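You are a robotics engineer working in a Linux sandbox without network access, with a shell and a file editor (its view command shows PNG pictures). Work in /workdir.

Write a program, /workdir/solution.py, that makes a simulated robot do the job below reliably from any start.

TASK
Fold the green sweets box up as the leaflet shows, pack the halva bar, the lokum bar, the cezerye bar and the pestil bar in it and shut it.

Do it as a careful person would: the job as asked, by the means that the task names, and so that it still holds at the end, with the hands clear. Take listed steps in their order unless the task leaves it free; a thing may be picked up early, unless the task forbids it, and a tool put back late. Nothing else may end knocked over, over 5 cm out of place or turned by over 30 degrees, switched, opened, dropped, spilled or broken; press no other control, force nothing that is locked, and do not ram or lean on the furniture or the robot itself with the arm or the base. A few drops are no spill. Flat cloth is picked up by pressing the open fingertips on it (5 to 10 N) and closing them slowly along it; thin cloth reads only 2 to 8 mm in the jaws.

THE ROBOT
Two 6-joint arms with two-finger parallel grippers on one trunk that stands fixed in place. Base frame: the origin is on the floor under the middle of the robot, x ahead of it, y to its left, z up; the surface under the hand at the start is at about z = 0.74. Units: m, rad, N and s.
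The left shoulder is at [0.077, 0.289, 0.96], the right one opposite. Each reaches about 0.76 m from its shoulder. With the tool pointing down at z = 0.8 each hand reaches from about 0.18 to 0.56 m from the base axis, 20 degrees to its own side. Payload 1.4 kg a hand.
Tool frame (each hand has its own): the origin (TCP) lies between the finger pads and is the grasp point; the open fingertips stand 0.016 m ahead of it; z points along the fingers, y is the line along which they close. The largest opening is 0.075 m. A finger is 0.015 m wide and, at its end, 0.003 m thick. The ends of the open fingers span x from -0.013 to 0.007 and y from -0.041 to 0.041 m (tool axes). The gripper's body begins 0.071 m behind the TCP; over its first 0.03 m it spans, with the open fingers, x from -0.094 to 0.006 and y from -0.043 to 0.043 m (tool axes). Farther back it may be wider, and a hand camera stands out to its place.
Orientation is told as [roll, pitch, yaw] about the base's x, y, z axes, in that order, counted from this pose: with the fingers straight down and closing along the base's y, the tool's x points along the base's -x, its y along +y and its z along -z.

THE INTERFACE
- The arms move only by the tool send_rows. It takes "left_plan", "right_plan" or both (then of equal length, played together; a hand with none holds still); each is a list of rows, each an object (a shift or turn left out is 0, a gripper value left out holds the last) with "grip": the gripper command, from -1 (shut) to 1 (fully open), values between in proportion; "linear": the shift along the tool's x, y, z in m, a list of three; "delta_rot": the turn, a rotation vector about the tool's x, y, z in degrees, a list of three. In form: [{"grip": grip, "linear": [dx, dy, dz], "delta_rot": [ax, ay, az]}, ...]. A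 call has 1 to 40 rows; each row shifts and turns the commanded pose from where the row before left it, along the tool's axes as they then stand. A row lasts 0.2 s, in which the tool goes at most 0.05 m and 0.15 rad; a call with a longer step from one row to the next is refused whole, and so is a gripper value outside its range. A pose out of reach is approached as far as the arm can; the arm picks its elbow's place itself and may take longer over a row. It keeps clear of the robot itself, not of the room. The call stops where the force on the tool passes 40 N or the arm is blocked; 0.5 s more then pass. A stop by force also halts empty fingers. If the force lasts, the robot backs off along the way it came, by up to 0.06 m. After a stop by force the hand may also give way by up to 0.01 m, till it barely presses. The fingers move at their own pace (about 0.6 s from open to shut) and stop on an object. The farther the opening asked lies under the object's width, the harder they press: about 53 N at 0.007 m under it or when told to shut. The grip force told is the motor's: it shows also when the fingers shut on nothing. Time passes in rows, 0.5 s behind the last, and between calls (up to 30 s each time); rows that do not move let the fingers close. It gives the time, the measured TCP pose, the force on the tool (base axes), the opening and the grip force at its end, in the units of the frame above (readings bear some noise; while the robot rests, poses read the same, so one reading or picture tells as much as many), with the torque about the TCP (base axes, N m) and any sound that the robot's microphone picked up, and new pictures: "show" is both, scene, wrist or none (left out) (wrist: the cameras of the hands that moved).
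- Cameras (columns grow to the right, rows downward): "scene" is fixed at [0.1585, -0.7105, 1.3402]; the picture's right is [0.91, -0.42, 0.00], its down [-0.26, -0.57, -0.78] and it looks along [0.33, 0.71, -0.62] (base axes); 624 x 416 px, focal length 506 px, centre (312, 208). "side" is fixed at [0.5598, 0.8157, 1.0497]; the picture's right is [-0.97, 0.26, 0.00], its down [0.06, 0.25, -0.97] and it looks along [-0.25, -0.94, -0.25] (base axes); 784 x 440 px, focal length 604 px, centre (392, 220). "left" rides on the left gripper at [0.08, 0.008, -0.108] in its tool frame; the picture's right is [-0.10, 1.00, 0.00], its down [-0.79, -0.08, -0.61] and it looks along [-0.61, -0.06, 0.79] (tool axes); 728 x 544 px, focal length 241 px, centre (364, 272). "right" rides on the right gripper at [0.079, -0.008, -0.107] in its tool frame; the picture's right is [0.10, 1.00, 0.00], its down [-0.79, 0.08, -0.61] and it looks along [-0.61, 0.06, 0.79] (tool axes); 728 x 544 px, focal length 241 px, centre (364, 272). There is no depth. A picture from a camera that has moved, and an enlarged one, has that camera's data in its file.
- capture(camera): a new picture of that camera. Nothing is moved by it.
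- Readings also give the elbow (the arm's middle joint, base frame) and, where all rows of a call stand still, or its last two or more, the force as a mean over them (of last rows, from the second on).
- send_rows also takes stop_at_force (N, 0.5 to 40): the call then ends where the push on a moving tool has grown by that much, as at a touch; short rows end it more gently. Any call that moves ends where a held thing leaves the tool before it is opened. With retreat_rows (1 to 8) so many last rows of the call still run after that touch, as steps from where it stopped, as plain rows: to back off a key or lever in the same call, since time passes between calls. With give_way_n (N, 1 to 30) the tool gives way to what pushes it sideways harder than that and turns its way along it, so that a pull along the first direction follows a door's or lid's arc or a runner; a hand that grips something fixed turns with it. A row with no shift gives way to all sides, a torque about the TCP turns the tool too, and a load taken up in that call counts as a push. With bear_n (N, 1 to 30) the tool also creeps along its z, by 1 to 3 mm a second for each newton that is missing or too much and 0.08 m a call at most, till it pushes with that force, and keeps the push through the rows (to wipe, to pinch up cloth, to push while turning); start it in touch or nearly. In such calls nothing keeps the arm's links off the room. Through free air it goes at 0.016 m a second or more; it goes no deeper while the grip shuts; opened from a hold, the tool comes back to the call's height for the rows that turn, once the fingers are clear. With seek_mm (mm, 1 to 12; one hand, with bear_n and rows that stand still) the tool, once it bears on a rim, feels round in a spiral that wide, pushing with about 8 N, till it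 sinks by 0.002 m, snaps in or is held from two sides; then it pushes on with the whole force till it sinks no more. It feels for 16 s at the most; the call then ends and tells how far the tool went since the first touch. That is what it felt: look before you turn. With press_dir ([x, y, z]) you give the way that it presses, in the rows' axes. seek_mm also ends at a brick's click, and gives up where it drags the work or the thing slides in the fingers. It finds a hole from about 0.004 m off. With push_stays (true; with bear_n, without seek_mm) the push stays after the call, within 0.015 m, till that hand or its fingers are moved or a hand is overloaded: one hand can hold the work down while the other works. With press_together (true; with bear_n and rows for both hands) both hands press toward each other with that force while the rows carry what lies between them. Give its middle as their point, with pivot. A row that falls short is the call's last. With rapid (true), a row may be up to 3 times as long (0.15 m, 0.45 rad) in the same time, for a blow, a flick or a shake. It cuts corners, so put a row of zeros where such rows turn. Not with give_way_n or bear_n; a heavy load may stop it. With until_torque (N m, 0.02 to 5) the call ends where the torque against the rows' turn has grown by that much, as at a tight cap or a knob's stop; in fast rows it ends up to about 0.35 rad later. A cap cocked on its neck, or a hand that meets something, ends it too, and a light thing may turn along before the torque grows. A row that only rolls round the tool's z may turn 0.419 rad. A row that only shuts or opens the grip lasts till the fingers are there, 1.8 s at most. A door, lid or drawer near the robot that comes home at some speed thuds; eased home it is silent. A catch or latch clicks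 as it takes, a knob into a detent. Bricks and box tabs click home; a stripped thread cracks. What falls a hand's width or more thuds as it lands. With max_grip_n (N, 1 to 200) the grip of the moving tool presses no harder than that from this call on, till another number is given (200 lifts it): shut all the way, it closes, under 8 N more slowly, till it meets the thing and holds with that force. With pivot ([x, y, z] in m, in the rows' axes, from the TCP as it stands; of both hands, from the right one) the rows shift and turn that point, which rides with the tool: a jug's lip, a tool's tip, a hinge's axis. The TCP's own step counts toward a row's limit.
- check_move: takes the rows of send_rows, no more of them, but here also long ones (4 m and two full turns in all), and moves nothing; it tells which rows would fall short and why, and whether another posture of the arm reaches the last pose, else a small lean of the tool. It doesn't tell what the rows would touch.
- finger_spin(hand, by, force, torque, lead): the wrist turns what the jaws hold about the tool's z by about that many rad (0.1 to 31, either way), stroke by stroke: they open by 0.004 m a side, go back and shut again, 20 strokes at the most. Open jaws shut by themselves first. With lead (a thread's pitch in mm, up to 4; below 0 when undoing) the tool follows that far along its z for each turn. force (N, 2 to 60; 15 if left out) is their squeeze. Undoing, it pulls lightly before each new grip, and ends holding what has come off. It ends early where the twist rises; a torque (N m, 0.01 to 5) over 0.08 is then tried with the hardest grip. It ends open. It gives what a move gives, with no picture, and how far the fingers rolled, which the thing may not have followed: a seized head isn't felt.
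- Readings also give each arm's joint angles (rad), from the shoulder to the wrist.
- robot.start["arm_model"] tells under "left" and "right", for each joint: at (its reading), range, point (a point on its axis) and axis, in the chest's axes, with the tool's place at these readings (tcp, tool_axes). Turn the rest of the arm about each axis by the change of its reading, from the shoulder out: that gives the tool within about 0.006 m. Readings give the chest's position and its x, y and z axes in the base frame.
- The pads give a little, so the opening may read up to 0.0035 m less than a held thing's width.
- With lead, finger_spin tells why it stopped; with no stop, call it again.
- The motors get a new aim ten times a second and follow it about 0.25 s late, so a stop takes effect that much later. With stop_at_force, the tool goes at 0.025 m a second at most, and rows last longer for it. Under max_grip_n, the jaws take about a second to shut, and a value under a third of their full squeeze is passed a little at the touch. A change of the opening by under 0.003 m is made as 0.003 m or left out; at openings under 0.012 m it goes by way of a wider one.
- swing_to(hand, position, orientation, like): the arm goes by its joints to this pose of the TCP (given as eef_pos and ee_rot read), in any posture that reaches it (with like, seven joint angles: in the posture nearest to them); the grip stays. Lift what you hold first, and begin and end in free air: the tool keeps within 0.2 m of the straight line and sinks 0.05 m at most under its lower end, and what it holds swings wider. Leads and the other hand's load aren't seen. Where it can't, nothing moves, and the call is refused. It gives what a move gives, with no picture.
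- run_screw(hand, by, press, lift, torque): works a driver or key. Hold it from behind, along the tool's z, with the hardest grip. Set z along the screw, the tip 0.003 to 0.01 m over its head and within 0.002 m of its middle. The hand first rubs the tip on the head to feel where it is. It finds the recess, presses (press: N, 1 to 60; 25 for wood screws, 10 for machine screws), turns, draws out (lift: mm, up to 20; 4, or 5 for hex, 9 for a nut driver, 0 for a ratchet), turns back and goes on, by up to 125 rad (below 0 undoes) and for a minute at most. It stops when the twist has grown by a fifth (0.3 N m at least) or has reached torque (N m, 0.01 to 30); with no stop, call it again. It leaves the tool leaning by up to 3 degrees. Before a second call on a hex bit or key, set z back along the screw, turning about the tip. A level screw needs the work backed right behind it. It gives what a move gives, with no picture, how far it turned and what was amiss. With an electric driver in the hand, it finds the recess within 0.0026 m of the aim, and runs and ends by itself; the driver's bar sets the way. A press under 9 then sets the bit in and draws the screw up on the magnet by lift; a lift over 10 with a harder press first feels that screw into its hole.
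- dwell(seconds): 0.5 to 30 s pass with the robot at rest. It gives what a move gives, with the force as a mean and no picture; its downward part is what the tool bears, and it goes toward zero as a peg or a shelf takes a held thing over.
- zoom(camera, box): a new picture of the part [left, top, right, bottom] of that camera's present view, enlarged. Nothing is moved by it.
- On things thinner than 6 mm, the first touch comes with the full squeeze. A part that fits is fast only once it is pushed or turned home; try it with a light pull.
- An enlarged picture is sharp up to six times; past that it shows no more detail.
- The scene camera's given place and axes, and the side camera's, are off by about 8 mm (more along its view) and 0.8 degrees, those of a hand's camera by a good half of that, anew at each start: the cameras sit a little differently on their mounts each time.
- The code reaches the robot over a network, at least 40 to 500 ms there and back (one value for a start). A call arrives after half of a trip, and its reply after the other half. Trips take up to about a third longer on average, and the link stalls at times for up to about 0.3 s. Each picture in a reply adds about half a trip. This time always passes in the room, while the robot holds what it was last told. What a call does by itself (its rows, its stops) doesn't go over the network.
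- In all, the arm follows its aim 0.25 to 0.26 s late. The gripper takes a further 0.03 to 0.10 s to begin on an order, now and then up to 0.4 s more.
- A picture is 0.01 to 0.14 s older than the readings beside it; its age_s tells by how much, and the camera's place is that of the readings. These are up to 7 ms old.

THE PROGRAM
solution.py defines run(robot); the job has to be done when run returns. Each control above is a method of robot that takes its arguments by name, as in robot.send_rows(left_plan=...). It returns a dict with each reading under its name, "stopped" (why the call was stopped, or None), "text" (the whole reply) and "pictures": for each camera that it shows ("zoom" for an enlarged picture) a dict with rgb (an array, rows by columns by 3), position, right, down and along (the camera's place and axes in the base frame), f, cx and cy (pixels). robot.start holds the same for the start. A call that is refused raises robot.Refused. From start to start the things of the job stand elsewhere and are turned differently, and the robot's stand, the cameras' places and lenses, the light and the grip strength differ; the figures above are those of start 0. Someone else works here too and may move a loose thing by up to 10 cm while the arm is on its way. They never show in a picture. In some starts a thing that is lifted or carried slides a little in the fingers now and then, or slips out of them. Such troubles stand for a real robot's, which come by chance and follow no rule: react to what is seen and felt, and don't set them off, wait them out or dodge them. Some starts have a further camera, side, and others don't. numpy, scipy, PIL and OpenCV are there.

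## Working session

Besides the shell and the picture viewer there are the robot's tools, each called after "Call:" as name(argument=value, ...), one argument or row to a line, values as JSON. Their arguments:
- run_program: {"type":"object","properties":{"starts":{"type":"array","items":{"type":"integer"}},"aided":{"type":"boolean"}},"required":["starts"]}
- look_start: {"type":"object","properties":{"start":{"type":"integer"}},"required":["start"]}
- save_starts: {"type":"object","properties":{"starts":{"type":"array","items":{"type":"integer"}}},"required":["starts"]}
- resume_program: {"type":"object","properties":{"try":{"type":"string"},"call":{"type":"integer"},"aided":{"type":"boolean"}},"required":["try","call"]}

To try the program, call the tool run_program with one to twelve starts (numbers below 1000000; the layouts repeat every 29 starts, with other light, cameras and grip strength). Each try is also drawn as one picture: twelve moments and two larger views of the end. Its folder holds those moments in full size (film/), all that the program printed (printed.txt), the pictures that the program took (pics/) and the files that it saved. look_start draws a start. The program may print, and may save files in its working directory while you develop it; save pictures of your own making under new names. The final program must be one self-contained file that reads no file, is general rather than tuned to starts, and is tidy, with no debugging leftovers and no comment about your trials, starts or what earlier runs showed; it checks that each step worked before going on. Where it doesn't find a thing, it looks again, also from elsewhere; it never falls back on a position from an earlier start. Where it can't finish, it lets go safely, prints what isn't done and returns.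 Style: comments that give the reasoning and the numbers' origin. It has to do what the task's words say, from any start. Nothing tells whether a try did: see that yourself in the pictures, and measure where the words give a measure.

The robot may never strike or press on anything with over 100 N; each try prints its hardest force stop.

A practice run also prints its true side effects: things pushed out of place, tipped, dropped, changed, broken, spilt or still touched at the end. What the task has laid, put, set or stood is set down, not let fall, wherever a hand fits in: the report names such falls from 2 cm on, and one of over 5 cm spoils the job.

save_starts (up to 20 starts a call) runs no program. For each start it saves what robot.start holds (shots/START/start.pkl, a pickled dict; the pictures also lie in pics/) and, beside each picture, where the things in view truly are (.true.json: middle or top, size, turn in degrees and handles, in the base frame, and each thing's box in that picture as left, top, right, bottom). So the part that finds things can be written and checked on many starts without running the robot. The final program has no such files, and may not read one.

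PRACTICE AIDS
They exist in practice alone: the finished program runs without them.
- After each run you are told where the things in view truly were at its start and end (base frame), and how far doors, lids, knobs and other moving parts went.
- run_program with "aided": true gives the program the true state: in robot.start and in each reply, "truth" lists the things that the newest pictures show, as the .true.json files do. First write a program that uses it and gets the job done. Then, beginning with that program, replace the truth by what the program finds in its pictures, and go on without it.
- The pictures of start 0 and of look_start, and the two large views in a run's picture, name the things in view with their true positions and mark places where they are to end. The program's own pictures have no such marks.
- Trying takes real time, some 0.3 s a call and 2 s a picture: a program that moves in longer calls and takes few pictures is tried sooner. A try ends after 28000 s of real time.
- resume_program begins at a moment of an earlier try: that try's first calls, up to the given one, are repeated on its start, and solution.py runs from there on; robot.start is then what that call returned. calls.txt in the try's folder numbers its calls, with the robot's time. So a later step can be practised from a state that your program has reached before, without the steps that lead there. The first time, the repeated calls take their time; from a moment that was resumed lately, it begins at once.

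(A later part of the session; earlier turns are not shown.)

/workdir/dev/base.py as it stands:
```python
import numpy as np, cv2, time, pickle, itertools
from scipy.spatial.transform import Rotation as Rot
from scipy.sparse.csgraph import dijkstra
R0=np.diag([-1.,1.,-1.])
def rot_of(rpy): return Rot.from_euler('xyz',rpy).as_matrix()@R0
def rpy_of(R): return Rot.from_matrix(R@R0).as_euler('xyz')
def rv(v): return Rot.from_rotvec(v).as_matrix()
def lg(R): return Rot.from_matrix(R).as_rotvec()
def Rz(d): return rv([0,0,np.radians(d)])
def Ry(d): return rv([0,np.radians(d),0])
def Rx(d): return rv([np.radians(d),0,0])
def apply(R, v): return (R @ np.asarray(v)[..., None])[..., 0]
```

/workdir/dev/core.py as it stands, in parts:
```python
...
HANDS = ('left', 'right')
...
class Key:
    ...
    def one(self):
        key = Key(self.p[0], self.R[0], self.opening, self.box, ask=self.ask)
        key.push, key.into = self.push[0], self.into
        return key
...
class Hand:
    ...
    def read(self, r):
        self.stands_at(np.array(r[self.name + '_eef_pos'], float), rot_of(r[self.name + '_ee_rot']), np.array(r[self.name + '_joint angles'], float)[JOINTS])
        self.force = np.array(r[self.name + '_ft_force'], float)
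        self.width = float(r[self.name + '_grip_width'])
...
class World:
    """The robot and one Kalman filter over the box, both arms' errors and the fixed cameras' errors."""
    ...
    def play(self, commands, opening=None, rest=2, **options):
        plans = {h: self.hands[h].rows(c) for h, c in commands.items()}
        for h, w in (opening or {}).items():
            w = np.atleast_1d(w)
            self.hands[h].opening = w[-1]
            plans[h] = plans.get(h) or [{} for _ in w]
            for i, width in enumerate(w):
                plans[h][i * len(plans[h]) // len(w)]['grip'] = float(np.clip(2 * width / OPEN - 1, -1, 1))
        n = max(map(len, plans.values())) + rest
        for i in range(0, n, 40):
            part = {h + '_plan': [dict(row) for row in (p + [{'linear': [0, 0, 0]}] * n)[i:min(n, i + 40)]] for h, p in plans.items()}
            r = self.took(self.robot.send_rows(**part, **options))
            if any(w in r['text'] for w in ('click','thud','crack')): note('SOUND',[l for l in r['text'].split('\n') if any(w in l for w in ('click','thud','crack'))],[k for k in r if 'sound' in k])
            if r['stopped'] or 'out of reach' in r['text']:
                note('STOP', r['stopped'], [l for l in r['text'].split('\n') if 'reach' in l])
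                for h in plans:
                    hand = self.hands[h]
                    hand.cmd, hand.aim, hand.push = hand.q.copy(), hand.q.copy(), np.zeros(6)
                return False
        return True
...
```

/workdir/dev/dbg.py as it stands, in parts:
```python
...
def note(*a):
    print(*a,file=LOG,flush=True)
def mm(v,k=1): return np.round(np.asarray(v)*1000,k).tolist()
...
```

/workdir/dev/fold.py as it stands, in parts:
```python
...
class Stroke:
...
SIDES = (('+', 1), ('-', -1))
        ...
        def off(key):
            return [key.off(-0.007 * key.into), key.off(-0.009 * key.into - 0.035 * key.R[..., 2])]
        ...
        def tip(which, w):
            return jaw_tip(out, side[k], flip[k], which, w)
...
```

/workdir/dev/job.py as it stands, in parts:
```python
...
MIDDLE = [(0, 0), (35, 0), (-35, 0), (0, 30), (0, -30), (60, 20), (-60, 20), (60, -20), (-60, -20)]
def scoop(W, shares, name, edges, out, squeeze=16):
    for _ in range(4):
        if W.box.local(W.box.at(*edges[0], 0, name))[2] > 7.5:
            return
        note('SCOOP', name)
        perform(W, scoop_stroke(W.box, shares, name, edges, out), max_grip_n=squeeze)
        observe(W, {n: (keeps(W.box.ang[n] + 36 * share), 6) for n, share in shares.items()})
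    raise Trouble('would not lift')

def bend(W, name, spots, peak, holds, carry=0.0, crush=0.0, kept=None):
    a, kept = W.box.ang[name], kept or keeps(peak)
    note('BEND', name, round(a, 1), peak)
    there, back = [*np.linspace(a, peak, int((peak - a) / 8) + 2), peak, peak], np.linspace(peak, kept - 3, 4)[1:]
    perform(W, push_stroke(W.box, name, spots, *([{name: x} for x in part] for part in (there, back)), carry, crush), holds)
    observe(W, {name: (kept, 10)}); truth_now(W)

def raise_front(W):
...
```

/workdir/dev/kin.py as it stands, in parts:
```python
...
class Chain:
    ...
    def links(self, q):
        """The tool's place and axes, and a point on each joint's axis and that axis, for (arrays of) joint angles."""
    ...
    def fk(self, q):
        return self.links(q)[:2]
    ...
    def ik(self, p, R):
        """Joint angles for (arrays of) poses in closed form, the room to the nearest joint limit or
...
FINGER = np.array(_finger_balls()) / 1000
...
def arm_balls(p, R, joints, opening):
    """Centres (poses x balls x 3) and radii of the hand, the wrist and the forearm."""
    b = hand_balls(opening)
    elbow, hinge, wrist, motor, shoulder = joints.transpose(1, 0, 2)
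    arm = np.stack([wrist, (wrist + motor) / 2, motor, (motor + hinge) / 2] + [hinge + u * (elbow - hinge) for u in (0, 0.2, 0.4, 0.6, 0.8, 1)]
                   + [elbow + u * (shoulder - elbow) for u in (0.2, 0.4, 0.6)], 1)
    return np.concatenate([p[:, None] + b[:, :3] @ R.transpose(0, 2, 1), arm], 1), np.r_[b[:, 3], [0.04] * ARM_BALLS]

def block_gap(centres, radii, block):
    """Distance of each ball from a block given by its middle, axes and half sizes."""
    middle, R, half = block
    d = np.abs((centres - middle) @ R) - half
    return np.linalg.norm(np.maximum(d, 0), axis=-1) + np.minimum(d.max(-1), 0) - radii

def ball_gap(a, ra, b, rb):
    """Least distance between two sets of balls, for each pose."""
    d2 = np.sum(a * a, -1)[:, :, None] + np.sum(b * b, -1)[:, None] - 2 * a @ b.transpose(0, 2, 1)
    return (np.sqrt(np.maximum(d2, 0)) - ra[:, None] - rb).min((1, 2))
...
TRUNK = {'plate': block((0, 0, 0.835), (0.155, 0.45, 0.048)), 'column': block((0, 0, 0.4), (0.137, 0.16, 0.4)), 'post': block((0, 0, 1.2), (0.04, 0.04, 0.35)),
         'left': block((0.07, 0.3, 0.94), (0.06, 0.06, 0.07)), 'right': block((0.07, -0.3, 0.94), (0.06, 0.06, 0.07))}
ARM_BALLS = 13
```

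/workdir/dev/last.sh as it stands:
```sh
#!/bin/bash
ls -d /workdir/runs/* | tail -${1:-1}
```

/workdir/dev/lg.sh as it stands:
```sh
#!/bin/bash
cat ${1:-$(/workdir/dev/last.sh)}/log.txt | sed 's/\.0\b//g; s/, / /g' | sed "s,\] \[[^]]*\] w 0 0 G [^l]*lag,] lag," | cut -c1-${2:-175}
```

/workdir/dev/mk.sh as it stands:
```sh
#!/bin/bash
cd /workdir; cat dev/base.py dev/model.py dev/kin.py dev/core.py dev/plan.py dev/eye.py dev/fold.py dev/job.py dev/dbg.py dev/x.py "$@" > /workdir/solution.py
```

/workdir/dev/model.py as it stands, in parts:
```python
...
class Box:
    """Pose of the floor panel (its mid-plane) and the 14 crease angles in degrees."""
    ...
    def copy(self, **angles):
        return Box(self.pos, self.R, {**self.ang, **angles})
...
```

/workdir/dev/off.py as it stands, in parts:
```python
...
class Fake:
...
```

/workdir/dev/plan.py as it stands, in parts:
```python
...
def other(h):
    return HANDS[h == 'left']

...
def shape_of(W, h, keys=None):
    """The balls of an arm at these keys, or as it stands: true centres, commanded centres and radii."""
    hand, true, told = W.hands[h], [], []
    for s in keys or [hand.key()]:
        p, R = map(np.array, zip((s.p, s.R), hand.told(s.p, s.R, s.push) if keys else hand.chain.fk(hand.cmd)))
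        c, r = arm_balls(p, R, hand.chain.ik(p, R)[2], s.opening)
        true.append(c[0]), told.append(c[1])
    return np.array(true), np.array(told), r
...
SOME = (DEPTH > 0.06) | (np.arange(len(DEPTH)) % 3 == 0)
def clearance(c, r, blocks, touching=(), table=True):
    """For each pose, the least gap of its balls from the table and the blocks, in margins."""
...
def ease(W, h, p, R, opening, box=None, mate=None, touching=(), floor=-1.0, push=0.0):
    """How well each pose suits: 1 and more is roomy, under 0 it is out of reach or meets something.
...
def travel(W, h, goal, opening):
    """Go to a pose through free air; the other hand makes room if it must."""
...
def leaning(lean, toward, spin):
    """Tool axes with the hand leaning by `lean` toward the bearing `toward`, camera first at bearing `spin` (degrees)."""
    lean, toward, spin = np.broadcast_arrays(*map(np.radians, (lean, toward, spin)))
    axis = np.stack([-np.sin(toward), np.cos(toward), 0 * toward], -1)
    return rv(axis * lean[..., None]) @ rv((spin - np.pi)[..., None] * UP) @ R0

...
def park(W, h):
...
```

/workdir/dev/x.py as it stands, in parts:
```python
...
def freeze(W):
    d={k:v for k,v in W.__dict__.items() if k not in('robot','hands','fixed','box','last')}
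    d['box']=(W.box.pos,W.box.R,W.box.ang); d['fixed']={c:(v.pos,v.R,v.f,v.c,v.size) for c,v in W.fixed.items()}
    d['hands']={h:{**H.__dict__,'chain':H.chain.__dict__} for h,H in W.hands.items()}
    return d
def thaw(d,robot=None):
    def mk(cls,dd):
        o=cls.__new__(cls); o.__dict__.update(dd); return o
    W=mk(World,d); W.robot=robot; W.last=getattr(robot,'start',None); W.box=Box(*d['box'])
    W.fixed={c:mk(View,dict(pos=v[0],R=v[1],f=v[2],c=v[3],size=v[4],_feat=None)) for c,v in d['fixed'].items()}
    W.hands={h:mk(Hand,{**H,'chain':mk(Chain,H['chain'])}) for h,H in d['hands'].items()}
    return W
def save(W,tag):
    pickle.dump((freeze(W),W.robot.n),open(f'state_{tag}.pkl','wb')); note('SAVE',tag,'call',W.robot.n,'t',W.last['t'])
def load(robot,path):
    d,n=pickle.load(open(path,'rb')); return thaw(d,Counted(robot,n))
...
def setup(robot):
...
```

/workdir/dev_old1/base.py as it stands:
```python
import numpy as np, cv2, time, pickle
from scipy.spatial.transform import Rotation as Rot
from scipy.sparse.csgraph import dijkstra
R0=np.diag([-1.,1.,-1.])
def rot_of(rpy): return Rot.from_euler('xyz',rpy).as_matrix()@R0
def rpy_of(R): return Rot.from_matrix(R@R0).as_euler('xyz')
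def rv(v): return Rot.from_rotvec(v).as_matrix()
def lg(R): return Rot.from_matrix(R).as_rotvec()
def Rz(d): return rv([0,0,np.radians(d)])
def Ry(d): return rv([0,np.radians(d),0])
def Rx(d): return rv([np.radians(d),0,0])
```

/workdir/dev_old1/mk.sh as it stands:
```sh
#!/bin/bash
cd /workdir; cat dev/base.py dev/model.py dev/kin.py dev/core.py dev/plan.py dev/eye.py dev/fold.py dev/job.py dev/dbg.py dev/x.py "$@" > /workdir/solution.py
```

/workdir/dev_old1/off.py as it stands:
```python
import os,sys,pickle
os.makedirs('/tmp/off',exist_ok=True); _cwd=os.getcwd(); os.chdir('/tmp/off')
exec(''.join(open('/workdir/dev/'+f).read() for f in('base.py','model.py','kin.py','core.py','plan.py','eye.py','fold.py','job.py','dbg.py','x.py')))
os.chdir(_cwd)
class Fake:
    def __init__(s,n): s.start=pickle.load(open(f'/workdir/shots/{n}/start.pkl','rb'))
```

Call:
resume_program(
  try="037_start20",
  call=33,
  aided=true,
)

```text
start 20: the program ran to its end; ended at 371 s after 226 calls; force stops 0; side effects: none; picture: runs/054_start20/film.png
truly, at the start (base frame, m): green sweets box middle [0.354, -0.071, 0.741], turned 0.0 degrees; halva bar middle [0.273, 0.258, 0.749], turned -1.0 degrees; green sweets box inside top [0.354, -0.069, 0.743], turned 0.0 degrees; lokum bar middle [0.446, 0.293, 0.749], turned 77.0 degrees; cezerye bar middle [0.25, -0.302, 0.749], turned -4.0 degrees; pestil bar middle [0.401, -0.289, 0.749], turned -174.0 degrees; green sweets box inner wall middle [0.354, -0.212, 0.741], turned to 0.0 degrees (shut 90.0, open 0.0); green sweets box wall top middle [0.354, -0.186, 0.741], turned to -0.0 degrees (shut 90.0, open 0.0); green sweets box front wall middle [0.354, -0.16, 0.741], turned to -0.0 degrees (shut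 90.0, open 0.0); green sweets box left front ear middle [0.235, -0.163, 0.741], turned to -0.0 degrees (shut 90.0, open 0.0); green sweets box left lid wing middle [0.245, 0.105, 0.741], turned to 0.0 degrees (shut 90.0, open 0.0); green sweets box left back ear middle [0.235, 0.018, 0.741], turned to 0.0 degrees (shut 90.0, open 0.0); green sweets box lid middle [0.354, 0.102, 0.741], turned to -0.0 degrees (shut 90.0, open 0.0); green sweets box back wall middle [0.354, 0.018, 0.741], turned to -0.0 degrees (shut 90.0, open 0.0); green sweets box right front ear middle [0.473, -0.163, 0.741], turned to -0.0 degrees (shut 90.0, open 0.0); green sweets box left side middle [0.235, -0.071, 0.741], turned to 0.0 degrees (shut 90.0, open 0.0)
truly, at the end (base frame, m): green sweets box middle [0.354, -0.071, 0.742], turned -17.0 degrees; halva bar middle [0.273, 0.258, 0.749], turned -1.0 degrees; green sweets box inside top [0.354, -0.07, 0.743], turned -17.0 degrees; lokum bar middle [0.446, 0.293, 0.749], turned 77.0 degrees; cezerye bar middle [0.25, -0.302, 0.749], turned -4.0 degrees; pestil bar middle [0.401, -0.289, 0.749], turned -174.0 degrees; green sweets box right back ear middle [0.484, -0.021, 0.762], turned to -17.6 degrees (shut 90.0, open 0.0); green sweets box back wall middle [0.381, 0.014, 0.742], turned to 0.0 degrees (shut 90.0, open 0.0); green sweets box left side middle [0.258, -0.041, 0.764], turned to 78.6 degrees (shut 90.0, open 0.0); green sweets box right side middle [0.45, -0.102, 0.764], turned to 77.9 degrees (shut 90.0, open 0.0); green sweets box front wall middle [0.327, -0.156, 0.742], turned to 0.0 degrees (shut 90.0, open 0.0); green sweets box right front ear middle [0.404, -0.159, 0.769], turned to 78.6 degrees (shut 90.0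, open 0.0); leaflet middle [0.621, -0.108, 0.873], turned -100.0 degrees; green sweets box right lid wing middle [0.511, 0.064, 0.742], turned to 0.1 degrees (shut 90.0, open 0.0); green sweets box left back ear middle [0.281, 0.045, 0.763], turned to -8.9 degrees (shut 90.0, open 0.0); green sweets box wall top middle [0.319, -0.181, 0.742], turned to 0.0 degrees (shut 90.0, open 0.0)
truly, parts that move: green sweets box inner wall turns from 90 (shut) to 0 (open) degrees: 0 at the start, 0 to 0 on the way, 0 at the end; green sweets box wall top turns from 90 (shut) to 0 (open) degrees: -0 at the start, -0 to -0 on the way, 0 at the end; green sweets box front wall turns from 90 (shut) to 0 (open) degrees: -0 at the start, -0 to -0 on the way, 0 at the end; green sweets box left front ear turns from 90 (shut) to 0 (open) degrees: -0 at the start, -8.8 to 0.2 on the way, -8.8 at the end; green sweets box left lid wing turns from 90 (shut) to 0 (open) degrees: 0 at the start, 0 to 0.1 on the way, 0.1 at the end; green sweets box left back ear turns from 90 (shut) to 0 (open) degrees: 0 at the start, -8.9 to 0 on the way, -8.9 at the end; green sweets box lid turns from 90 (shut) to 0 (open) degrees: -0 at the start, -0 to -0 on the way, -0 at the end; green sweets box back wall turns from 90 (shut) to 0 (open) degrees: -0 at the start, -0.1 to 0.1 on the way, 0 at the end
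```

```bash
cd /workdir; dev/lg.sh | grep -v '^look'
```

```text
BEND side+ 12 140
READY right 1781 0.6
  now side+ 83.1 fear+ -17.6 bear+ -17.7
TRUE  74 side+ 83.6 fear+ -17.6 bear+ -17.7 [349 -71] -1 0
SAVE side+ call 74 t 90.5
SCOOP side-
SLIDE 0.46 [ 0.013  0.008 -1.485]
READY right 10 1.12
READY left 12 0.97
  now side+ 83.5 fear+ -17.9 bear+ -17.9
SCOOP side-
READY right 37 0.87
  now side+ 83.4 fear+ -17.9 bear+ -18.1 side- 11.7
BEND side- 11.7 140
SLIDE 0.17 [ 0.033 -0.009 -3.897]
READY right 12 1.12
READY left 539 0.78
  now side+ 83.6 fear+ -17.9 bear+ -18.3 side- 78.2 fear- -8.8 bear- -8.9
TRUE  186 side+ 83.5 fear+ -17.6 bear+ -17.6 side- 78.6 fear- -8.8 bear- -8.9 [394 -71] -7 0
SAVE side- call 186 t 252.5
BEND fear+ -17.9 143
SLIDE 0.31 [-0.038  0.002 -9.489]
READY right 63 1.21
READY right 853 0.95
  now side+ 77.9 fear+ 77.6 bear+ -18.3 side- 78.4 fear- -8.8 bear- -9.2
TRUE  254 side+ 77.9 fear+ 78.6 bear+ -17.6 side- 78.6 bear- -8.9 [354 -71] -17 0
BEND bear+ -18.3 143
READY right 1378 0.86
STOP None ['left hand out of reach approached as far as the arm can: row 20 (row 20: the arm would meet the other arm; short by 0.024 m and 0.052 rad)']
105)],143,MIDDLE); save(W,'ears'+t)
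  File "solution.py" line 1285 in bend
    perform(W push_stroke(W.box name spots *([{name: x} for x in part] for part in (there back)) carry crush) holds)
  File "solution.py" line 1253 in perform
    h i = get_ready(W stroke spots may_slide)
  File "solution.py" line 1131 in get_ready
    follow_way(W g way 0)
  File "solution.py" line 757 in follow_way
    raise Trouble('the way was blocked')
<run_path>.Trouble: the way was blocked
```

```bash
cd /workdir; ls runs/054_start20 | head -50 | tr '\n' ' '; tail -3 runs/054_start20/calls.txt | cut -c1-400; ls runs/054_start20/pics | tail -5
```

```text
calls.txt film film.png log.txt look_0038.pkl look_0041.pkl look_0068.pkl look_0080.pkl look_0091.pkl look_0098.pkl look_0104.pkl look_0111.pkl look_0120.pkl look_0126.pkl look_0139.pkl look_0147.pkl look_0150.pkl look_0180.pkl look_0192.pkl look_0205.pkl look_0212.pkl look_0215.pkl look_0248.pkl pics printed.txt solution.py state_side+.pkl state_side-.pkl 257 355.7 s send_rows
258 363.4 s send_rows
259 370.9 s send_rows
286_scene.png
287_left.json
287_left.png
288_right.json
288_right.png
```

View /workdir/runs/054_start20/film.png

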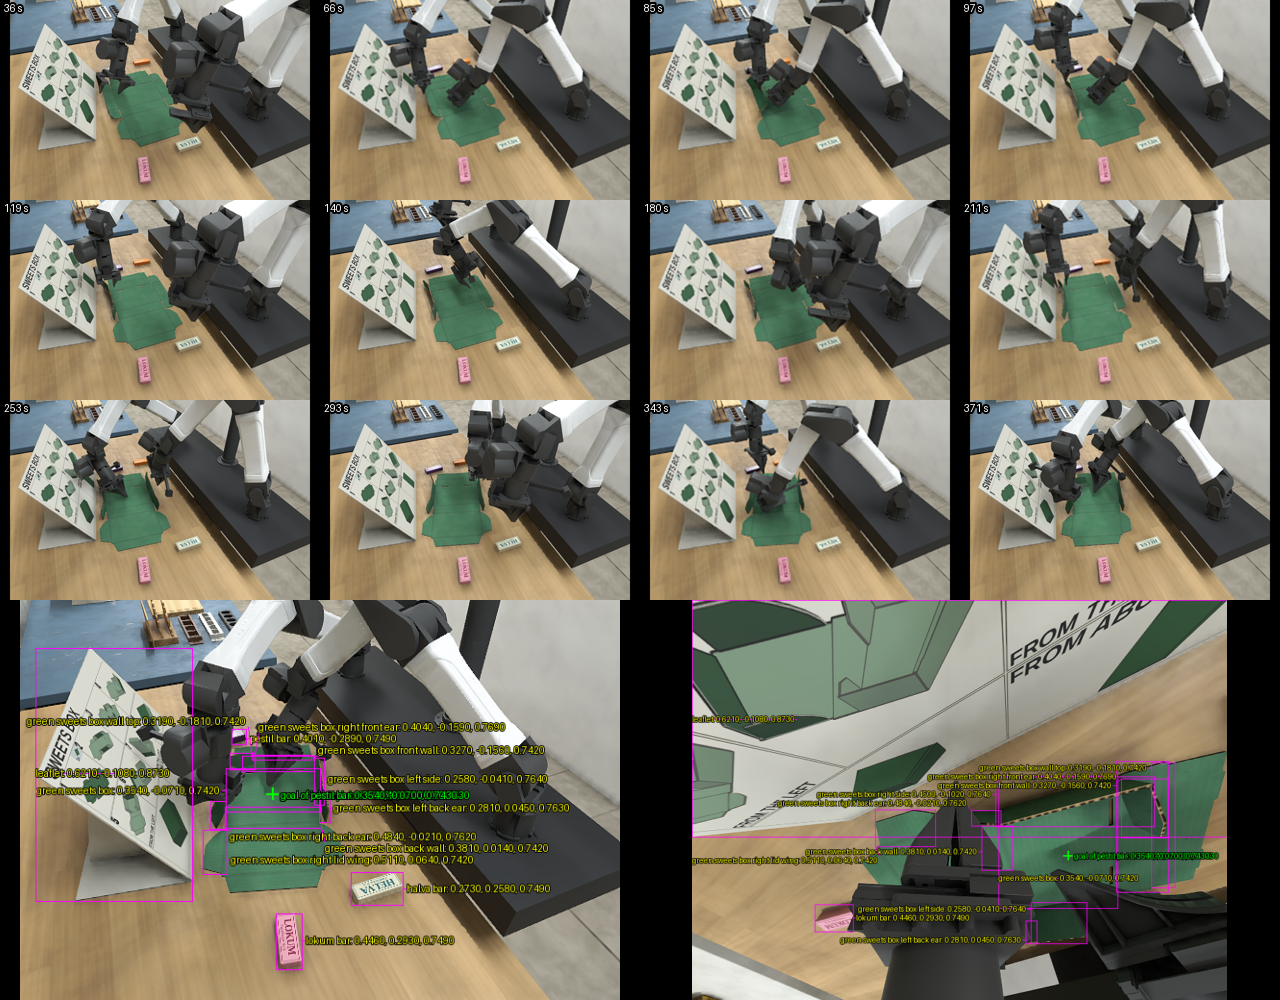

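```bash
cd /workdir/dev; cat > e32.py <<'E'
def run2(robot):
    W=setup(robot); rng=np.random.default_rng(1); data=[]
    def rnd(h,n,z0,z1):
        s=1 if h=='left' else -1
        R=leaning(rng.uniform(0,50,n),rng.uniform(0,360,n),rng.uniform(0,360,n))
        p=np.c_[rng.uniform(.24,.5,n),s*rng.uniform(-.15,.15,n),rng.uniform(z0,z1,n)]
        k=W.hands[h].chain.ik(p,R)[1]>0.15
        return p[k],R[k]
    first=True
    for rep in range(16):
        g=HANDS[rep%2]; h=other(g)
        park(W,h)
        p,R=rnd(g,400,.80,.84); k=np.flatnonzero(ease(W,g,p,R,0.0)>1)[0]
        travel(W,g,(p[k],R[k]),0.0); W.play({}, {h:0.0})
        H=W.hands[h]; qg=W.hands[g].cmd.copy()
        p,R=rnd(h,3000,.78,.88); n=0
        mate=shape_of(W,g)
        for k in range(len(p)):
            q=H.chain.ik(p[k],R[k])[0]; qs=H.cmd+(q-H.cmd)*np.linspace(0,1,161)[1:,None]
            P,Q=H.chain.fk(qs); c,r=arm_balls(P,Q,H.chain.ik(P,Q)[2],0.0)
            gap=ball_gap(c[:,SOME],r[SOME],mate[1][:,SOME],mate[2][SOME])
            if gap.min()>-0.02 or gap[0]<0.05: continue
            a=np.argmax(gap<0.05); b=np.argmax(gap<-0.02)
            if clearance(c[:b],r+0.01,{n:b_ for n,b_ in TRUNK.items() if n!=h},table=False).min()<1: continue
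            way=np.r_[np.linspace(H.cmd,qs[a],9)[1:],np.linspace(qs[a],qs[b],33)[1:]]
            P,Q=H.chain.fk(np.r_[[H.cmd],way])
            rows=[{'linear':(Q[i].T@(P[i+1]-P[i])).tolist(),'delta_rot':np.degrees(lg(Q[i].T@Q[i+1])).tolist()} for i in range(40)]
            try: t=W.robot.check_move(**{h+'_plan':rows})['text']
            except robot.Refused as e: note('refused',e); continue
            if first: note(t[:600]); first=False
            data.append((h,way,qg,t)); n+=1
            if n>=25: break
    pickle.dump((data,freeze(W)),open('probe3.pkl','wb'))
E
./mk.sh dev/e32.py
```

```text
(no output)
```

Call:
run_program(
  starts=[20],
  aided=true,
)

```text
start 20: the program ran to its end; ended at 191 s after 451 calls; force stops 0; side effects: none; picture: runs/055_start20/film.png
truly, at the start (base frame, m): green sweets box middle [0.354, -0.071, 0.741], turned 0.0 degrees; halva bar middle [0.273, 0.258, 0.749], turned -1.0 degrees; green sweets box inside top [0.354, -0.069, 0.743], turned 0.0 degrees; lokum bar middle [0.446, 0.293, 0.749], turned 77.0 degrees; cezerye bar middle [0.25, -0.302, 0.749], turned -4.0 degrees; pestil bar middle [0.401, -0.289, 0.749], turned -174.0 degrees; green sweets box inner wall middle [0.354, -0.212, 0.741], turned to 0.0 degrees (shut 90.0, open 0.0); green sweets box wall top middle [0.354, -0.186, 0.741], turned to -0.0 degrees (shut 90.0, open 0.0); green sweets box front wall middle [0.354, -0.16, 0.741], turned to -0.0 degrees (shut 90.0, open 0.0); green sweets box left front ear middle [0.235, -0.163, 0.741], turned to -0.0 degrees (shut 90.0, open 0.0); green sweets box left lid wing middle [0.245, 0.105, 0.741], turned to 0.0 degrees (shut 90.0, open 0.0); green sweets box left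 back ear middle [0.235, 0.018, 0.741], turned to 0.0 degrees (shut 90.0, open 0.0); green sweets box lid middle [0.354, 0.102, 0.741], turned to -0.0 degrees (shut 90.0, open 0.0); green sweets box back wall middle [0.354, 0.018, 0.741], turned to -0.0 degrees (shut 90.0, open 0.0); green sweets box right front ear middle [0.473, -0.163, 0.741], turned to -0.0 degrees (shut 90.0, open 0.0); green sweets box left side middle [0.235, -0.071, 0.741], turned to 0.0 degrees (shut 90.0, open 0.0)
truly, at the end (base frame, m): green sweets box middle [0.354, -0.071, 0.741], turned 0.0 degrees; halva bar middle [0.273, 0.258, 0.749], turned -1.0 degrees; green sweets box inside top [0.354, -0.069, 0.743], turned 0.0 degrees; lokum bar middle [0.446, 0.293, 0.749], turned 77.0 degrees; cezerye bar middle [0.25, -0.302, 0.749], turned -4.0 degrees; pestil bar middle [0.401, -0.289, 0.749], turned -174.0 degrees; green sweets box left side middle [0.235, -0.071, 0.741], turned to 0.0 degrees (shut 90.0, open 0.0); green sweets box back wall middle [0.354, 0.018, 0.741], turned to -0.0 degrees (shut 90.0, open 0.0); green sweets box front wall middle [0.354, -0.16, 0.741], turned to -0.0 degrees (shut 90.0, open 0.0); green sweets box left back ear middle [0.235, 0.018, 0.741], turned to 0.0 degrees (shut 90.0, open 0.0); green sweets box left front ear middle [0.235, -0.163, 0.741], turned to -0.0 degrees (shut 90.0, open 0.0); green sweets box wall top middle [0.354, -0.186, 0.741], turned to -0.0 degrees (shut 90.0, open 0.0); green sweets box inner wall middle [0.354, -0.212, 0.741], turned to 0.0 degrees (shut 90.0, open 0.0); green sweets box right side middle [0.473, -0.071, 0.741], turned to 0.0 degrees (shut 90.0, open 0.0); green sweets box lid middle [0.354, 0.102,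 0.741], turned to -0.0 degrees (shut 90.0, open 0.0); green sweets box left lid wing middle [0.245, 0.105, 0.741], turned to 0.0 degrees (shut 90.0, open 0.0)
truly, parts that move: green sweets box inner wall turns from 90 (shut) to 0 (open) degrees: 0 at the start, 0 to 0 on the way, 0 at the end; green sweets box wall top turns from 90 (shut) to 0 (open) degrees: -0 at the start, -0 to -0 on the way, -0 at the end; green sweets box front wall turns from 90 (shut) to 0 (open) degrees: -0 at the start, -0 to -0 on the way, -0 at the end; green sweets box left front ear turns from 90 (shut) to 0 (open) degrees: -0 at the start, -0 to -0 on the way, -0 at the end; green sweets box left lid wing turns from 90 (shut) to 0 (open) degrees: 0 at the start, 0 to 0 on the way, 0 at the end; green sweets box left back ear turns from 90 (shut) to 0 (open) degrees: 0 at the start, 0 to 0 on the way, 0 at the end; green sweets box lid turns from 90 (shut) to 0 (open) degrees: -0 at the start, -0 to -0 on the way, -0 at the end; green sweets box back wall turns from 90 (shut) to 0 (open) degrees: -0 at the start, -0 to -0 on the way, -0 at the end
```

```bash
cd /workdir; dev/lg.sh "" 700| grep -v '^look' | head -20; ls $(dev/last.sh)
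```

```text
right hand would fall short: row 31 33 34 36 37 (row 31: the arm would meet the other arm; short by 0.003 m and 0.017 rad; no clear posture reaches the last pose from here; it does with the tool turned by [0.209 0.122 0.087] rad about the base axes)
calls.txt
film
film.png
log.txt
pics
printed.txt
probe3.pkl
solution.py
```

```bash
cd /workdir; cat > /tmp/t.py <<'E'
exec(open('/workdir/dev/off.py').read())
import re,collections
data,d=pickle.load(open('/workdir/runs/055_start20/probe3.pkl','rb')); W=thaw(d)
nf=len(FINGER)*2
names=['fin']*nf+['palm']*12+['body']*4+['knob']+['stalk']*4+['cam']+['wrist','w2','motor','m2','hinge','f1','f2','f3','f4','elbow','u1','u2','u3']
res=collections.defaultdict(list); none=0; oth=collections.Counter(); S=[]
def balls(h,q):
    H=W.hands[h]; P,Q=H.chain.fk(q); return arm_balls(P,Q,H.chain.ik(P,Q)[2],0.0)
for h,way,qg,t in data:
    m=re.search(r'\(row (\d+): ([^;]*);',t)
    if not m: none+=1; continue
    if 'other arm' not in m.group(2): oth[m.group(2)]+=1; continue
    i=int(m.group(1))-1
    a,r=balls(h,way[i:i+1]); b,_=balls(other(h),qg[None])
    D=np.linalg.norm(a[0][:,None]-b[0][None],axis=2)-r[:,None]-r
    k,l=np.unravel_index(D.argmin(),D.shape)
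    res[tuple(sorted((names[k],names[l])))].append(round(D.min()*1000)); S.append((h,way,qg,i))
print(len(data),none,oth)
for k,v in sorted(res.items(),key=lambda kv:-max(kv[1])): print(k,sorted(v)[::-1][:12],len(v))
pickle.dump(S,open('/tmp/S.pkl','wb'))
E
python3 /tmp/t.py | head -50
```

```text
400 210 Counter()
('hinge', 'palm') [5, -3] 2
('m2', 'palm') [4, 1, -2, -2, -7, -7, -7, -10, -13, -14, -16, -16] 13
('hinge', 'motor') [3, 2, 2, 1, 1, -1, -2, -2, -6, -11] 10
('fin', 'motor') [3, 0, -2, -3, -3, -4, -5, -5, -5, -7, -7, -7] 22
('fin', 'm2') [0] 1
('motor', 'palm') [0, -4, -6, -7, -8, -9, -10, -10, -11, -11, -12, -12] 37
('fin', 'wrist') [-2, -8, -18] 3
('m2', 'motor') [-2, -4, -11, -11, -11, -11, -14, -15, -16, -17, -17, -18] 13
('cam', 'hinge') [-6, -11, -14, -14] 4
('body', 'motor') [-7, -11] 2
('motor', 'motor') [-8, -12, -13, -13, -13, -15, -15, -15, -15, -18, -20, -21] 13
('cam', 'fin') [-8, -10, -10, -17, -18, -19, -21, -22] 8
('cam', 'm2') [-8, -12, -15, -18, -18, -19, -20, -20] 8
('fin', 'palm') [-8, -9, -11, -13, -14, -14, -14, -18, -19, -20] 10
('f1', 'motor') [-9] 1
('palm', 'palm') [-11] 1
('motor', 'wrist') [-11, -15, -15, -16, -16, -17, -17] 7
('cam', 'palm') [-11] 1
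('f1', 'f3') [-12] 1
('motor', 'w2') [-12, -14, -17, -19] 4
('knob', 'stalk') [-12, -13] 2
('fin', 'stalk') [-12, -12] 2
('palm', 'w2') [-12] 1
('fin', 'w2') [-13, -15] 2
('f3', 'hinge') [-13] 1
('knob', 'motor') [-13, -16, -19] 3
('f2', 'hinge') [-14, -16] 2
('cam', 'motor') [-15, -16, -16, -18, -19, -21, -22] 7
('cam', 'w2') [-16, -17, -23] 3
('cam', 'cam') [-17] 1
('body', 'fin') [-18] 1
('cam', 'wrist') [-20, -22, -23] 3
('body', 'cam') [-20] 1
```

```bash
cd /workdir/dev; cat >> off.py <<'E'

def offline(W,verbose=True):
    """perfect tracking, no pictures; reports how near the commanded poses come"""
    g=globals(); W.stat=dict(calls=0,rows=0,looks=0,arm=9,trunk=9)
    def play(commands,opening=None,rest=2,**options):
        n=0
        for h,w in (opening or {}).items(): W.hands[h].opening=W.hands[h].width=np.atleast_1d(w)[-1]
        for h,c in commands.items():
            H=W.hands[h]; n=max(n,len(H.rows(c))); H.q=H.aim.copy()
            P,Q=H.chain.fk(np.array(c)); a,r=arm_balls(P,Q,H.chain.ik(P,Q)[2],H.opening); m=shape_of(W,other(h))
            gap=ball_gap(a,r,m[1],m[2]); tr=min(block_gap(a,r,b).min() for k,b in TRUNK.items() if k!=h)
            if verbose and (gap.min()<0.006 or tr<0.002): print('   NEAR',h,'row',gap.argmin(),'of',len(gap),mm(gap.min()),'trunk',mm(tr))
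            W.stat['arm']=min(W.stat['arm'],gap.min()); W.stat['trunk']=min(W.stat['trunk'],tr)
        W.stat['calls']+=1; W.stat['rows']+=n+rest
        W.last={h+'_grip_force':0 for h in HANDS}; W.last['t']=0
        return True
    W.play=play; W.true=None
    def look(W,cams,*a,**k): W.stat['looks']+=len(cams)
    g['look']=look; g['truth_now']=g['save']=lambda *a,**k:None; g['note']=print if verbose else lambda *a:None
    Hand.learn=lambda s,b:None
    return W
E
cat > /tmp/t.py <<'E'
exec(open('/workdir/dev/off.py').read())
d=pickle.load(open('/workdir/runs/054_start20/look_0248.pkl','rb'))
W=offline(thaw(d[0])); W.box=Box(d[3][0],d[3][1],{**W.box.ang,**d[3][2]})
t=time.time()
bend(W,'bear+',[(113,105)],143,MIDDLE); print(W.stat,time.time()-t)
for h in HANDS: print(h,W.hands[h].tip(),W.hands[h].q)
E
python3 /tmp/t.py; tail -8 /workdir/runs/054_start20/calls.txt
```

```text
BEND bear+ -17.6 143
READY right 977 0.88
  now side+ 77.9 fear+ 78.6 bear+ 82.2 side- 78.6 fear- -8.9 bear- -8.9
{'calls': 40, 'rows': 168, 'looks': 6, 'arm': np.float64(0.018875481038973657), 'trunk': np.float64(0.05376413391034965)} 4.7640416622161865
left [ 0.35617412 -0.07488281  0.74467578] [ 1.13444671  0.96516234  1.47874533  0.39664108  2.11981419 -0.37312547]
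right [ 0.4336176  -0.00155733  0.80037819] [ 0.8146801   0.83849232  1.34949074  0.82242502  1.72451968 -1.28136804]
252 344.8 s capture
253 344.9 s capture
254 345.0 s capture
255 351.0 s send_rows
256 352.1 s send_rows
257 355.7 s send_rows
258 363.4 s send_rows
259 370.9 s send_rows
```

```bash
cd /workdir/dev; python3 - <<'E'
s=open('e32.py').read()
s=s.replace("p=np.c_[rng.uniform(.24,.5,n),s*rng.uniform(-.15,.15,n),rng.uniform(z0,z1,n)]","p=np.c_[rng.uniform(.24,.36,n) if n<1000 else rng.uniform(.3,.55,n),s*(rng.uniform(-.15,.02,n) if n<1000 else rng.uniform(-.2,.05,n)),rng.uniform(z0,z1,n)]")
s=s.replace("p,R=rnd(h,3000,.78,.88)","p,R=rnd(h,8000,.78,1.0)")
s=s.replace("a=np.argmax(gap<0.05); b=np.argmax(gap<-0.02)","""a=np.argmax(gap<0.05); b=np.argmax(gap<-0.02)
            D=np.linalg.norm(c[(a+b)//2][:,None]-mate[1][0][None],axis=2)-r[:,None]-r
            if max(np.unravel_index(D.argmin(),D.shape))<len(r)-9: continue""")
s=s.replace("range(16)","range(14)").replace("gap[0]<0.05","gap[0]<0.06").replace("a=np.argmax(gap<0.05)","a=np.argmax(gap<0.06)")
open('e33.py','w').write(s)
E
./mk.sh dev/e33.py; python3 -c "
exec(open('/workdir/dev/off.py').read())
W=World(Fake(20)); c=W.hands['left'].chain; print(c.lengths,c.crook); print(c.links(np.zeros(6))[2])"
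```

```text
(np.float64(0.2639850193841682), np.float64(0.2523033221654532), np.float64(0.07406299684987938)) -0.2402626774341056
[[ 0.06        0.3001      0.9192    ]
 [ 0.08001713  0.30003258  0.9601    ]
 [ 0.08002241  0.30013011  1.22408502]
 [ 0.01998487  0.30006991  1.46914106]
 [-0.01942163  0.30007648  1.54320405]
 [ 0.02001554  0.26483504  1.54321145]]
```

Call:
run_program(
  starts=[20],
  aided=true,
)

```text
start 20: the program ran to its end; ended at 345 s after 168 calls; force stops 0; side effects: none; picture: runs/056_start20/film.png
truly, at the start (base frame, m): green sweets box middle [0.354, -0.071, 0.741], turned 0.0 degrees; halva bar middle [0.273, 0.258, 0.749], turned -1.0 degrees; green sweets box inside top [0.354, -0.069, 0.743], turned 0.0 degrees; lokum bar middle [0.446, 0.293, 0.749], turned 77.0 degrees; cezerye bar middle [0.25, -0.302, 0.749], turned -4.0 degrees; pestil bar middle [0.401, -0.289, 0.749], turned -174.0 degrees; green sweets box inner wall middle [0.354, -0.212, 0.741], turned to 0.0 degrees (shut 90.0, open 0.0); green sweets box wall top middle [0.354, -0.186, 0.741], turned to -0.0 degrees (shut 90.0, open 0.0); green sweets box front wall middle [0.354, -0.16, 0.741], turned to -0.0 degrees (shut 90.0, open 0.0); green sweets box left front ear middle [0.235, -0.163, 0.741], turned to -0.0 degrees (shut 90.0, open 0.0); green sweets box left lid wing middle [0.245, 0.105, 0.741], turned to 0.0 degrees (shut 90.0, open 0.0); green sweets box left back ear middle [0.235, 0.018, 0.741], turned to 0.0 degrees (shut 90.0, open 0.0); green sweets box lid middle [0.354, 0.102, 0.741], turned to -0.0 degrees (shut 90.0, open 0.0); green sweets box back wall middle [0.354, 0.018, 0.741], turned to -0.0 degrees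 (shut 90.0, open 0.0); green sweets box right front ear middle [0.473, -0.163, 0.741], turned to -0.0 degrees (shut 90.0, open 0.0); green sweets box left side middle [0.235, -0.071, 0.741], turned to 0.0 degrees (shut 90.0, open 0.0)
truly, at the end (base frame, m): green sweets box middle [0.354, -0.071, 0.741], turned 0.0 degrees; halva bar middle [0.273, 0.258, 0.749], turned -1.0 degrees; green sweets box inside top [0.354, -0.069, 0.743], turned 0.0 degrees; lokum bar middle [0.446, 0.293, 0.749], turned 77.0 degrees; cezerye bar middle [0.25, -0.302, 0.749], turned -4.0 degrees; pestil bar middle [0.401, -0.289, 0.749], turned -174.0 degrees; green sweets box left back ear middle [0.235, 0.018, 0.741], turned to 0.0 degrees (shut 90.0, open 0.0); green sweets box left side middle [0.235, -0.071, 0.741], turned to 0.0 degrees (shut 90.0, open 0.0); green sweets box left lid wing middle [0.245, 0.105, 0.741], turned to 0.0 degrees (shut 90.0, open 0.0); green sweets box back wall middle [0.354, 0.018, 0.741], turned to -0.0 degrees (shut 90.0, open 0.0); green sweets box lid middle [0.354, 0.102, 0.741], turned to -0.0 degrees (shut 90.0, open 0.0); green sweets box left front ear middle [0.235, -0.163, 0.741], turned to -0.0 degrees (shut 90.0, open 0.0); green sweets box front wall middle [0.354, -0.16, 0.741], turned to -0.0 degrees (shut 90.0, open 0.0); green sweets box lid flap middle [0.354, 0.182, 0.741], turned to 0.0 degrees (shut 90.0, open 0.0); green sweets box wall top middle [0.354, -0.186, 0.741], turned to -0.0 degrees (shut 90.0, open 0.0); green sweets box right back ear middle [0.473, 0.018, 0.741], turned to 0.0 degrees (shut 90.0, open 0.0)
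truly, parts that move: green sweets box inner wall turns from 90 (shut) to 0 (open) degrees: 0 at the start, 0 to 0 on the way, 0 at the end; green sweets box wall top turns from 90 (shut) to 0 (open) degrees: -0 at the start, -0 to -0 on the way, -0 at the end; green sweets box front wall turns from 90 (shut) to 0 (open) degrees: -0 at the start, -0 to -0 on the way, -0 at the end; green sweets box left front ear turns from 90 (shut) to 0 (open) degrees: -0 at the start, -0 to -0 on the way, -0 at the end; green sweets box left lid wing turns from 90 (shut) to 0 (open) degrees: 0 at the start, 0 to 0 on the way, 0 at the end; green sweets box left back ear turns from 90 (shut) to 0 (open) degrees: 0 at the start, 0 to 0 on the way, 0 at the end; green sweets box lid turns from 90 (shut) to 0 (open) degrees: -0 at the start, -0 to -0 on the way, -0 at the end; green sweets box back wall turns from 90 (shut) to 0 (open) degrees: -0 at the start, -0 to -0 on the way, -0 at the end
```

```bash
cd /workdir; dev/lg.sh "" 300| grep -v '^look' | head -20; cat > /tmp/t.py <<'E'
exec(open('/workdir/dev/off.py').read())
import re,collections
data,d=pickle.load(open('/workdir/runs/056_start20/probe3.pkl','rb')); W=thaw(d)
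nf=len(FINGER)*2
names=['fin']*nf+['palm']*12+['body']*4+['knob']+['stalk']*4+['cam']+['wrist','w2','motor','m2','hinge','f1','f2','f3','f4','elbow','u1','u2','u3']
res=collections.defaultdict(list); none=0; oth=collections.Counter(); S=[]
def balls(h,q):
    H=W.hands[h]; P,Q=H.chain.fk(q); return arm_balls(P,Q,H.chain.ik(P,Q)[2],0.0)
for h,way,qg,t in data:
    m=re.search(r'\(row (\d+): ([^;]*);',t)
    if not m: none+=1; continue
    if 'other arm' not in m.group(2): oth[m.group(2)]+=1; continue
    i=int(m.group(1))-1
    a,r=balls(h,way[i:i+1]); b,_=balls(other(h),qg[None])
    D=np.linalg.norm(a[0][:,None]-b[0][None],axis=2)-r[:,None]-r
    k,l=np.unravel_index(D.argmin(),D.shape)
    res[tuple(sorted((names[k],names[l])))].append(round(D.min()*1000)); S.append((h,way,qg,i))
print(len(data),none,oth)
for k,v in sorted(res.items(),key=lambda kv:-max(kv[1]))[:14]: print(k,sorted(v)[::-1][:12],len(v))
E
python3 /tmp/t.py
```

```text
right hand would fall short: row 33 34 35 36 37 38 39 40 (row 33: the arm would meet the other arm; short by 0.005 m and 0 rad; no clear posture reaches the last pose from here; it does with the tool turned by [-0.052 0.227 0.122] rad about the base axes)
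123 13 Counter()
('hinge', 'palm') [12, 9, 7, 6, 6, 5, 5, 4, 4, 3, 2, 2] 22
('fin', 'hinge') [10, 10, 9, 9, 9, 8, 8, 8, 7, 7, 7, 6] 21
('f4', 'm2') [9, 5] 2
('f1', 'f4') [8] 1
('f1', 'motor') [7, 2, -1, -6, -6, -8, -13, -14, -15, -15, -18] 11
('fin', 'motor') [5] 1
('f4', 'hinge') [5, 5, -1] 3
('hinge', 'motor') [2, -1, -4, -5, -7, -9] 6
('f1', 'f3') [0, -4, -6, -8, -8] 5
('f3', 'hinge') [-2, -3, -5, -7, -7, -8, -9, -11, -11, -13, -16, -16] 18
('cam', 'hinge') [-4, -4, -7, -12, -12, -14] 6
('f1', 'm2') [-6, -8] 2
('f2', 'hinge') [-6, -12, -13, -19] 4
('f2', 'm2') [-10, -19, -20, -20, -21] 5
```

```bash
cd /workdir/dev; python3 - <<'E'
s=open('kin.py').read()
s=s.replace("np.r_[b[:, 3], [0.04] * ARM_BALLS]","np.r_[b[:, 3], ARM_RADII]")
s=s.replace("ARM_BALLS = 13","ARM_RADII = np.array([36, 36, 41, 42, 51, 46, 38, 41, 49, 50, 45, 45, 45]) / 1000\nARM_BALLS = len(ARM_RADII)")
open('kin.py','w').write(s)
s=open('core.py').read()
s=s.replace("""            if r['stopped'] or 'out of reach' in r['text']:
""","""            # A row that falls short does no harm if the arm catches up by the last one.
            short = ' '.join(re.findall(r'out of reach[^:]*: row ([\\d ]+)', r['text'])).split()
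            if short: note('SHORT', [l[-120:] for l in r['text'].split('\\n') if 'reach' in l])
            if r['stopped'] or str(min(n - i, 40)) in short:
""")
open('core.py','w').write(s)
s=open('base.py').read().replace("pickle, itertools","pickle, itertools, re"); open('base.py','w').write(s)
E
cat > e34.py <<'E'
def run2(robot):
    W=load(robot,'/workdir/runs/054_start20/state_side-.pkl')
    for t,s in SIDES:
        bend(W,'fear'+t,[(s*113,-110)],143,MIDDLE)
        bend(W,'bear'+t,[(s*113,105)],143,MIDDLE); save(W,'ears'+t)
    scoop(W,{'top':0.55,'inner':0.45},'inner',[(x,-159.9) for x in (0,15,-15)],-90,rise=55)
    raise_front(W); save(W,'front')
E
sed -i 's/def scoop(W, shares, name, edges, out, squeeze=16):/def scoop(W, shares, name, edges, out, squeeze=16, rise=42):/; s/scoop_stroke(W.box, shares, name, edges, out), max_grip_n/scoop_stroke(W.box, shares, name, edges, out, rise), max_grip_n/' job.py
./mk.sh dev/e34.py
```

```text
(no output)
```

Call:
resume_program(
  try="054_start20",
  call=186,
  aided=true,
)

```text
start 20: the program ran to its end; ended at 434 s after 118 calls; force stops 0; side effects: none; picture: runs/057_start20/film.png
truly, at the start (base frame, m): green sweets box middle [0.354, -0.071, 0.741], turned 0.0 degrees; halva bar middle [0.273, 0.258, 0.749], turned -1.0 degrees; green sweets box inside top [0.354, -0.069, 0.743], turned 0.0 degrees; lokum bar middle [0.446, 0.293, 0.749], turned 77.0 degrees; cezerye bar middle [0.25, -0.302, 0.749], turned -4.0 degrees; pestil bar middle [0.401, -0.289, 0.749], turned -174.0 degrees; green sweets box inner wall middle [0.354, -0.212, 0.741], turned to 0.0 degrees (shut 90.0, open 0.0); green sweets box wall top middle [0.354, -0.186, 0.741], turned to -0.0 degrees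 (shut 90.0, open 0.0); green sweets box front wall middle [0.354, -0.16, 0.741], turned to -0.0 degrees (shut 90.0, open 0.0); green sweets box left front ear middle [0.235, -0.163, 0.741], turned to -0.0 degrees (shut 90.0, open 0.0); green sweets box left lid wing middle [0.245, 0.105, 0.741], turned to 0.0 degrees (shut 90.0, open 0.0); green sweets box left back ear middle [0.235, 0.018, 0.741], turned to 0.0 degrees (shut 90.0, open 0.0); green sweets box lid middle [0.354, 0.102, 0.741], turned to -0.0 degrees (shut 90.0, open 0.0); green sweets box back wall middle [0.354, 0.018, 0.741], turned to -0.0 degrees (shut 90.0, open 0.0); green sweets box right front ear middle [0.473, -0.163, 0.741], turned to -0.0 degrees (shut 90.0, open 0.0); green sweets box left side middle [0.235, -0.071, 0.741], turned to 0.0 degrees (shut 90.0, open 0.0)
truly, at the end (base frame, m): green sweets box middle [0.348, -0.082, 0.742], turned -26.0 degrees; halva bar middle [0.273, 0.258, 0.749], turned -1.0 degrees; green sweets box inside top [0.349, -0.08, 0.743], turned -26.0 degrees; lokum bar middle [0.446, 0.293, 0.749], turned 77.0 degrees; cezerye bar middle [0.25, -0.302, 0.749], turned -4.0 degrees; pestil bar middle [0.401, -0.289, 0.749], turned -174.0 degrees; green sweets box right back ear middle [0.455, -0.045, 0.766], turned to 48.3 degrees (shut 90.0, open 0.0); green sweets box right side middle [0.437, -0.126, 0.764], turned to 84.1 degrees (shut 90.0, open 0.0); green sweets box back wall middle [0.388, -0.002, 0.742], turned to -0.0 degrees (shut 90.0, open 0.0); green sweets box right front ear middle [0.381, -0.175, 0.767], turned to 78.9 degrees (shut 90.0, open 0.0); green sweets box front wall middle [0.309, -0.162, 0.742], turned to 0.0 degrees (shut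 90.0, open 0.0); green sweets box right lid wing middle [0.523, 0.028, 0.742], turned to 0.1 degrees (shut 90.0, open 0.0); green sweets box left side middle [0.257, -0.037, 0.764], turned to 78.3 degrees (shut 90.0, open 0.0); green sweets box wall top middle [0.297, -0.185, 0.742], turned to 0.0 degrees (shut 90.0, open 0.0); green sweets box lid middle [0.425, 0.074, 0.741], turned to 0.0 degrees (shut 90.0, open 0.0); green sweets box left back ear middle [0.293, 0.044, 0.763], turned to -8.8 degrees (shut 90.0, open 0.0)
truly, parts that move: green sweets box inner wall turns from 90 (shut) to 0 (open) degrees: 0 at the start, 0 to 0 on the way, 0 at the end; green sweets box wall top turns from 90 (shut) to 0 (open) degrees: -0 at the start, -0 to -0 on the way, 0 at the end; green sweets box front wall turns from 90 (shut) to 0 (open) degrees: -0 at the start, -0 to 0.1 on the way, 0 at the end; green sweets box left front ear turns from 90 (shut) to 0 (open) degrees: -0 at the start, -8.8 to 0.2 on the way, -8.8 at the end; green sweets box left lid wing turns from 90 (shut) to 0 (open) degrees: 0 at the start, 0 to 0.1 on the way, 0.1 at the end; green sweets box left back ear turns from 90 (shut) to 0 (open) degrees: 0 at the start, -8.9 to 0 on the way, -8.8 at the end; green sweets box lid turns from 90 (shut) to 0 (open) degrees: -0 at the start, -0 to 0.1 on the way, 0 at the end; green sweets box back wall turns from 90 (shut) to 0 (open) degrees: -0 at the start, -0.2 to 0.5 on the way, -0 at the end
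```

```bash
cd /workdir; dev/lg.sh | grep -v '^look\|  now'
```

```text
BEND fear+ -17.9 143
SLIDE 0.31 [-0.038  0.002 -9.489]
READY right 63 1.21
READY right 853 0.96
TRUE  254 side+ 80.4 fear+ 79.2 bear+ -17.6 side- 78.6 bear- -8.9 [355 -73] -17 0
BEND bear+ -18.3 143
READY right 1378 0.82
SHORT ['f reach approached as far as the arm can: row 1 (row 1: the arm would meet the other arm; short by 0.006 m and 0 rad)']
SHORT ['reach approached as far as the arm can: row 2 (row 2: the arm would meet the other arm; short by 0.007 m and 0.017 rad)']
SHORT [' reach approached as far as the arm can: row 4 (row 4: the arm would meet the other arm; short by 0.01 m and 0.017 rad)']
SHORT ['f reach approached as far as the arm can: row 5 (row 5: the arm would meet the other arm; short by 0.008 m and 0 rad)']
TRUE  302 side+ 84.2 fear+ 78.9 bear+ 48.3 side- 78.3 [349 -85] -26 0
SAVE ears+ call 302 t 425.6
BEND fear- -8.8 143
READY right 1477 0.57
bend
    perform(W push_stroke(W.box name spots *([{name: x} for x in part] for part in (there back)) carry crush) holds)
  File "solution.py" line 1257 in perform
    h i = get_ready(W stroke spots may_slide)
  File "solution.py" line 1129 in get_ready
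    travel(W h (steps[0].p steps[0].R) steps[0].opening)
  File "solution.py" line 769 in travel
    park(W other(h))
  File "solution.py" line 844 in park
    raise Trouble('no way back')
<run_path>.Trouble: no way back
```

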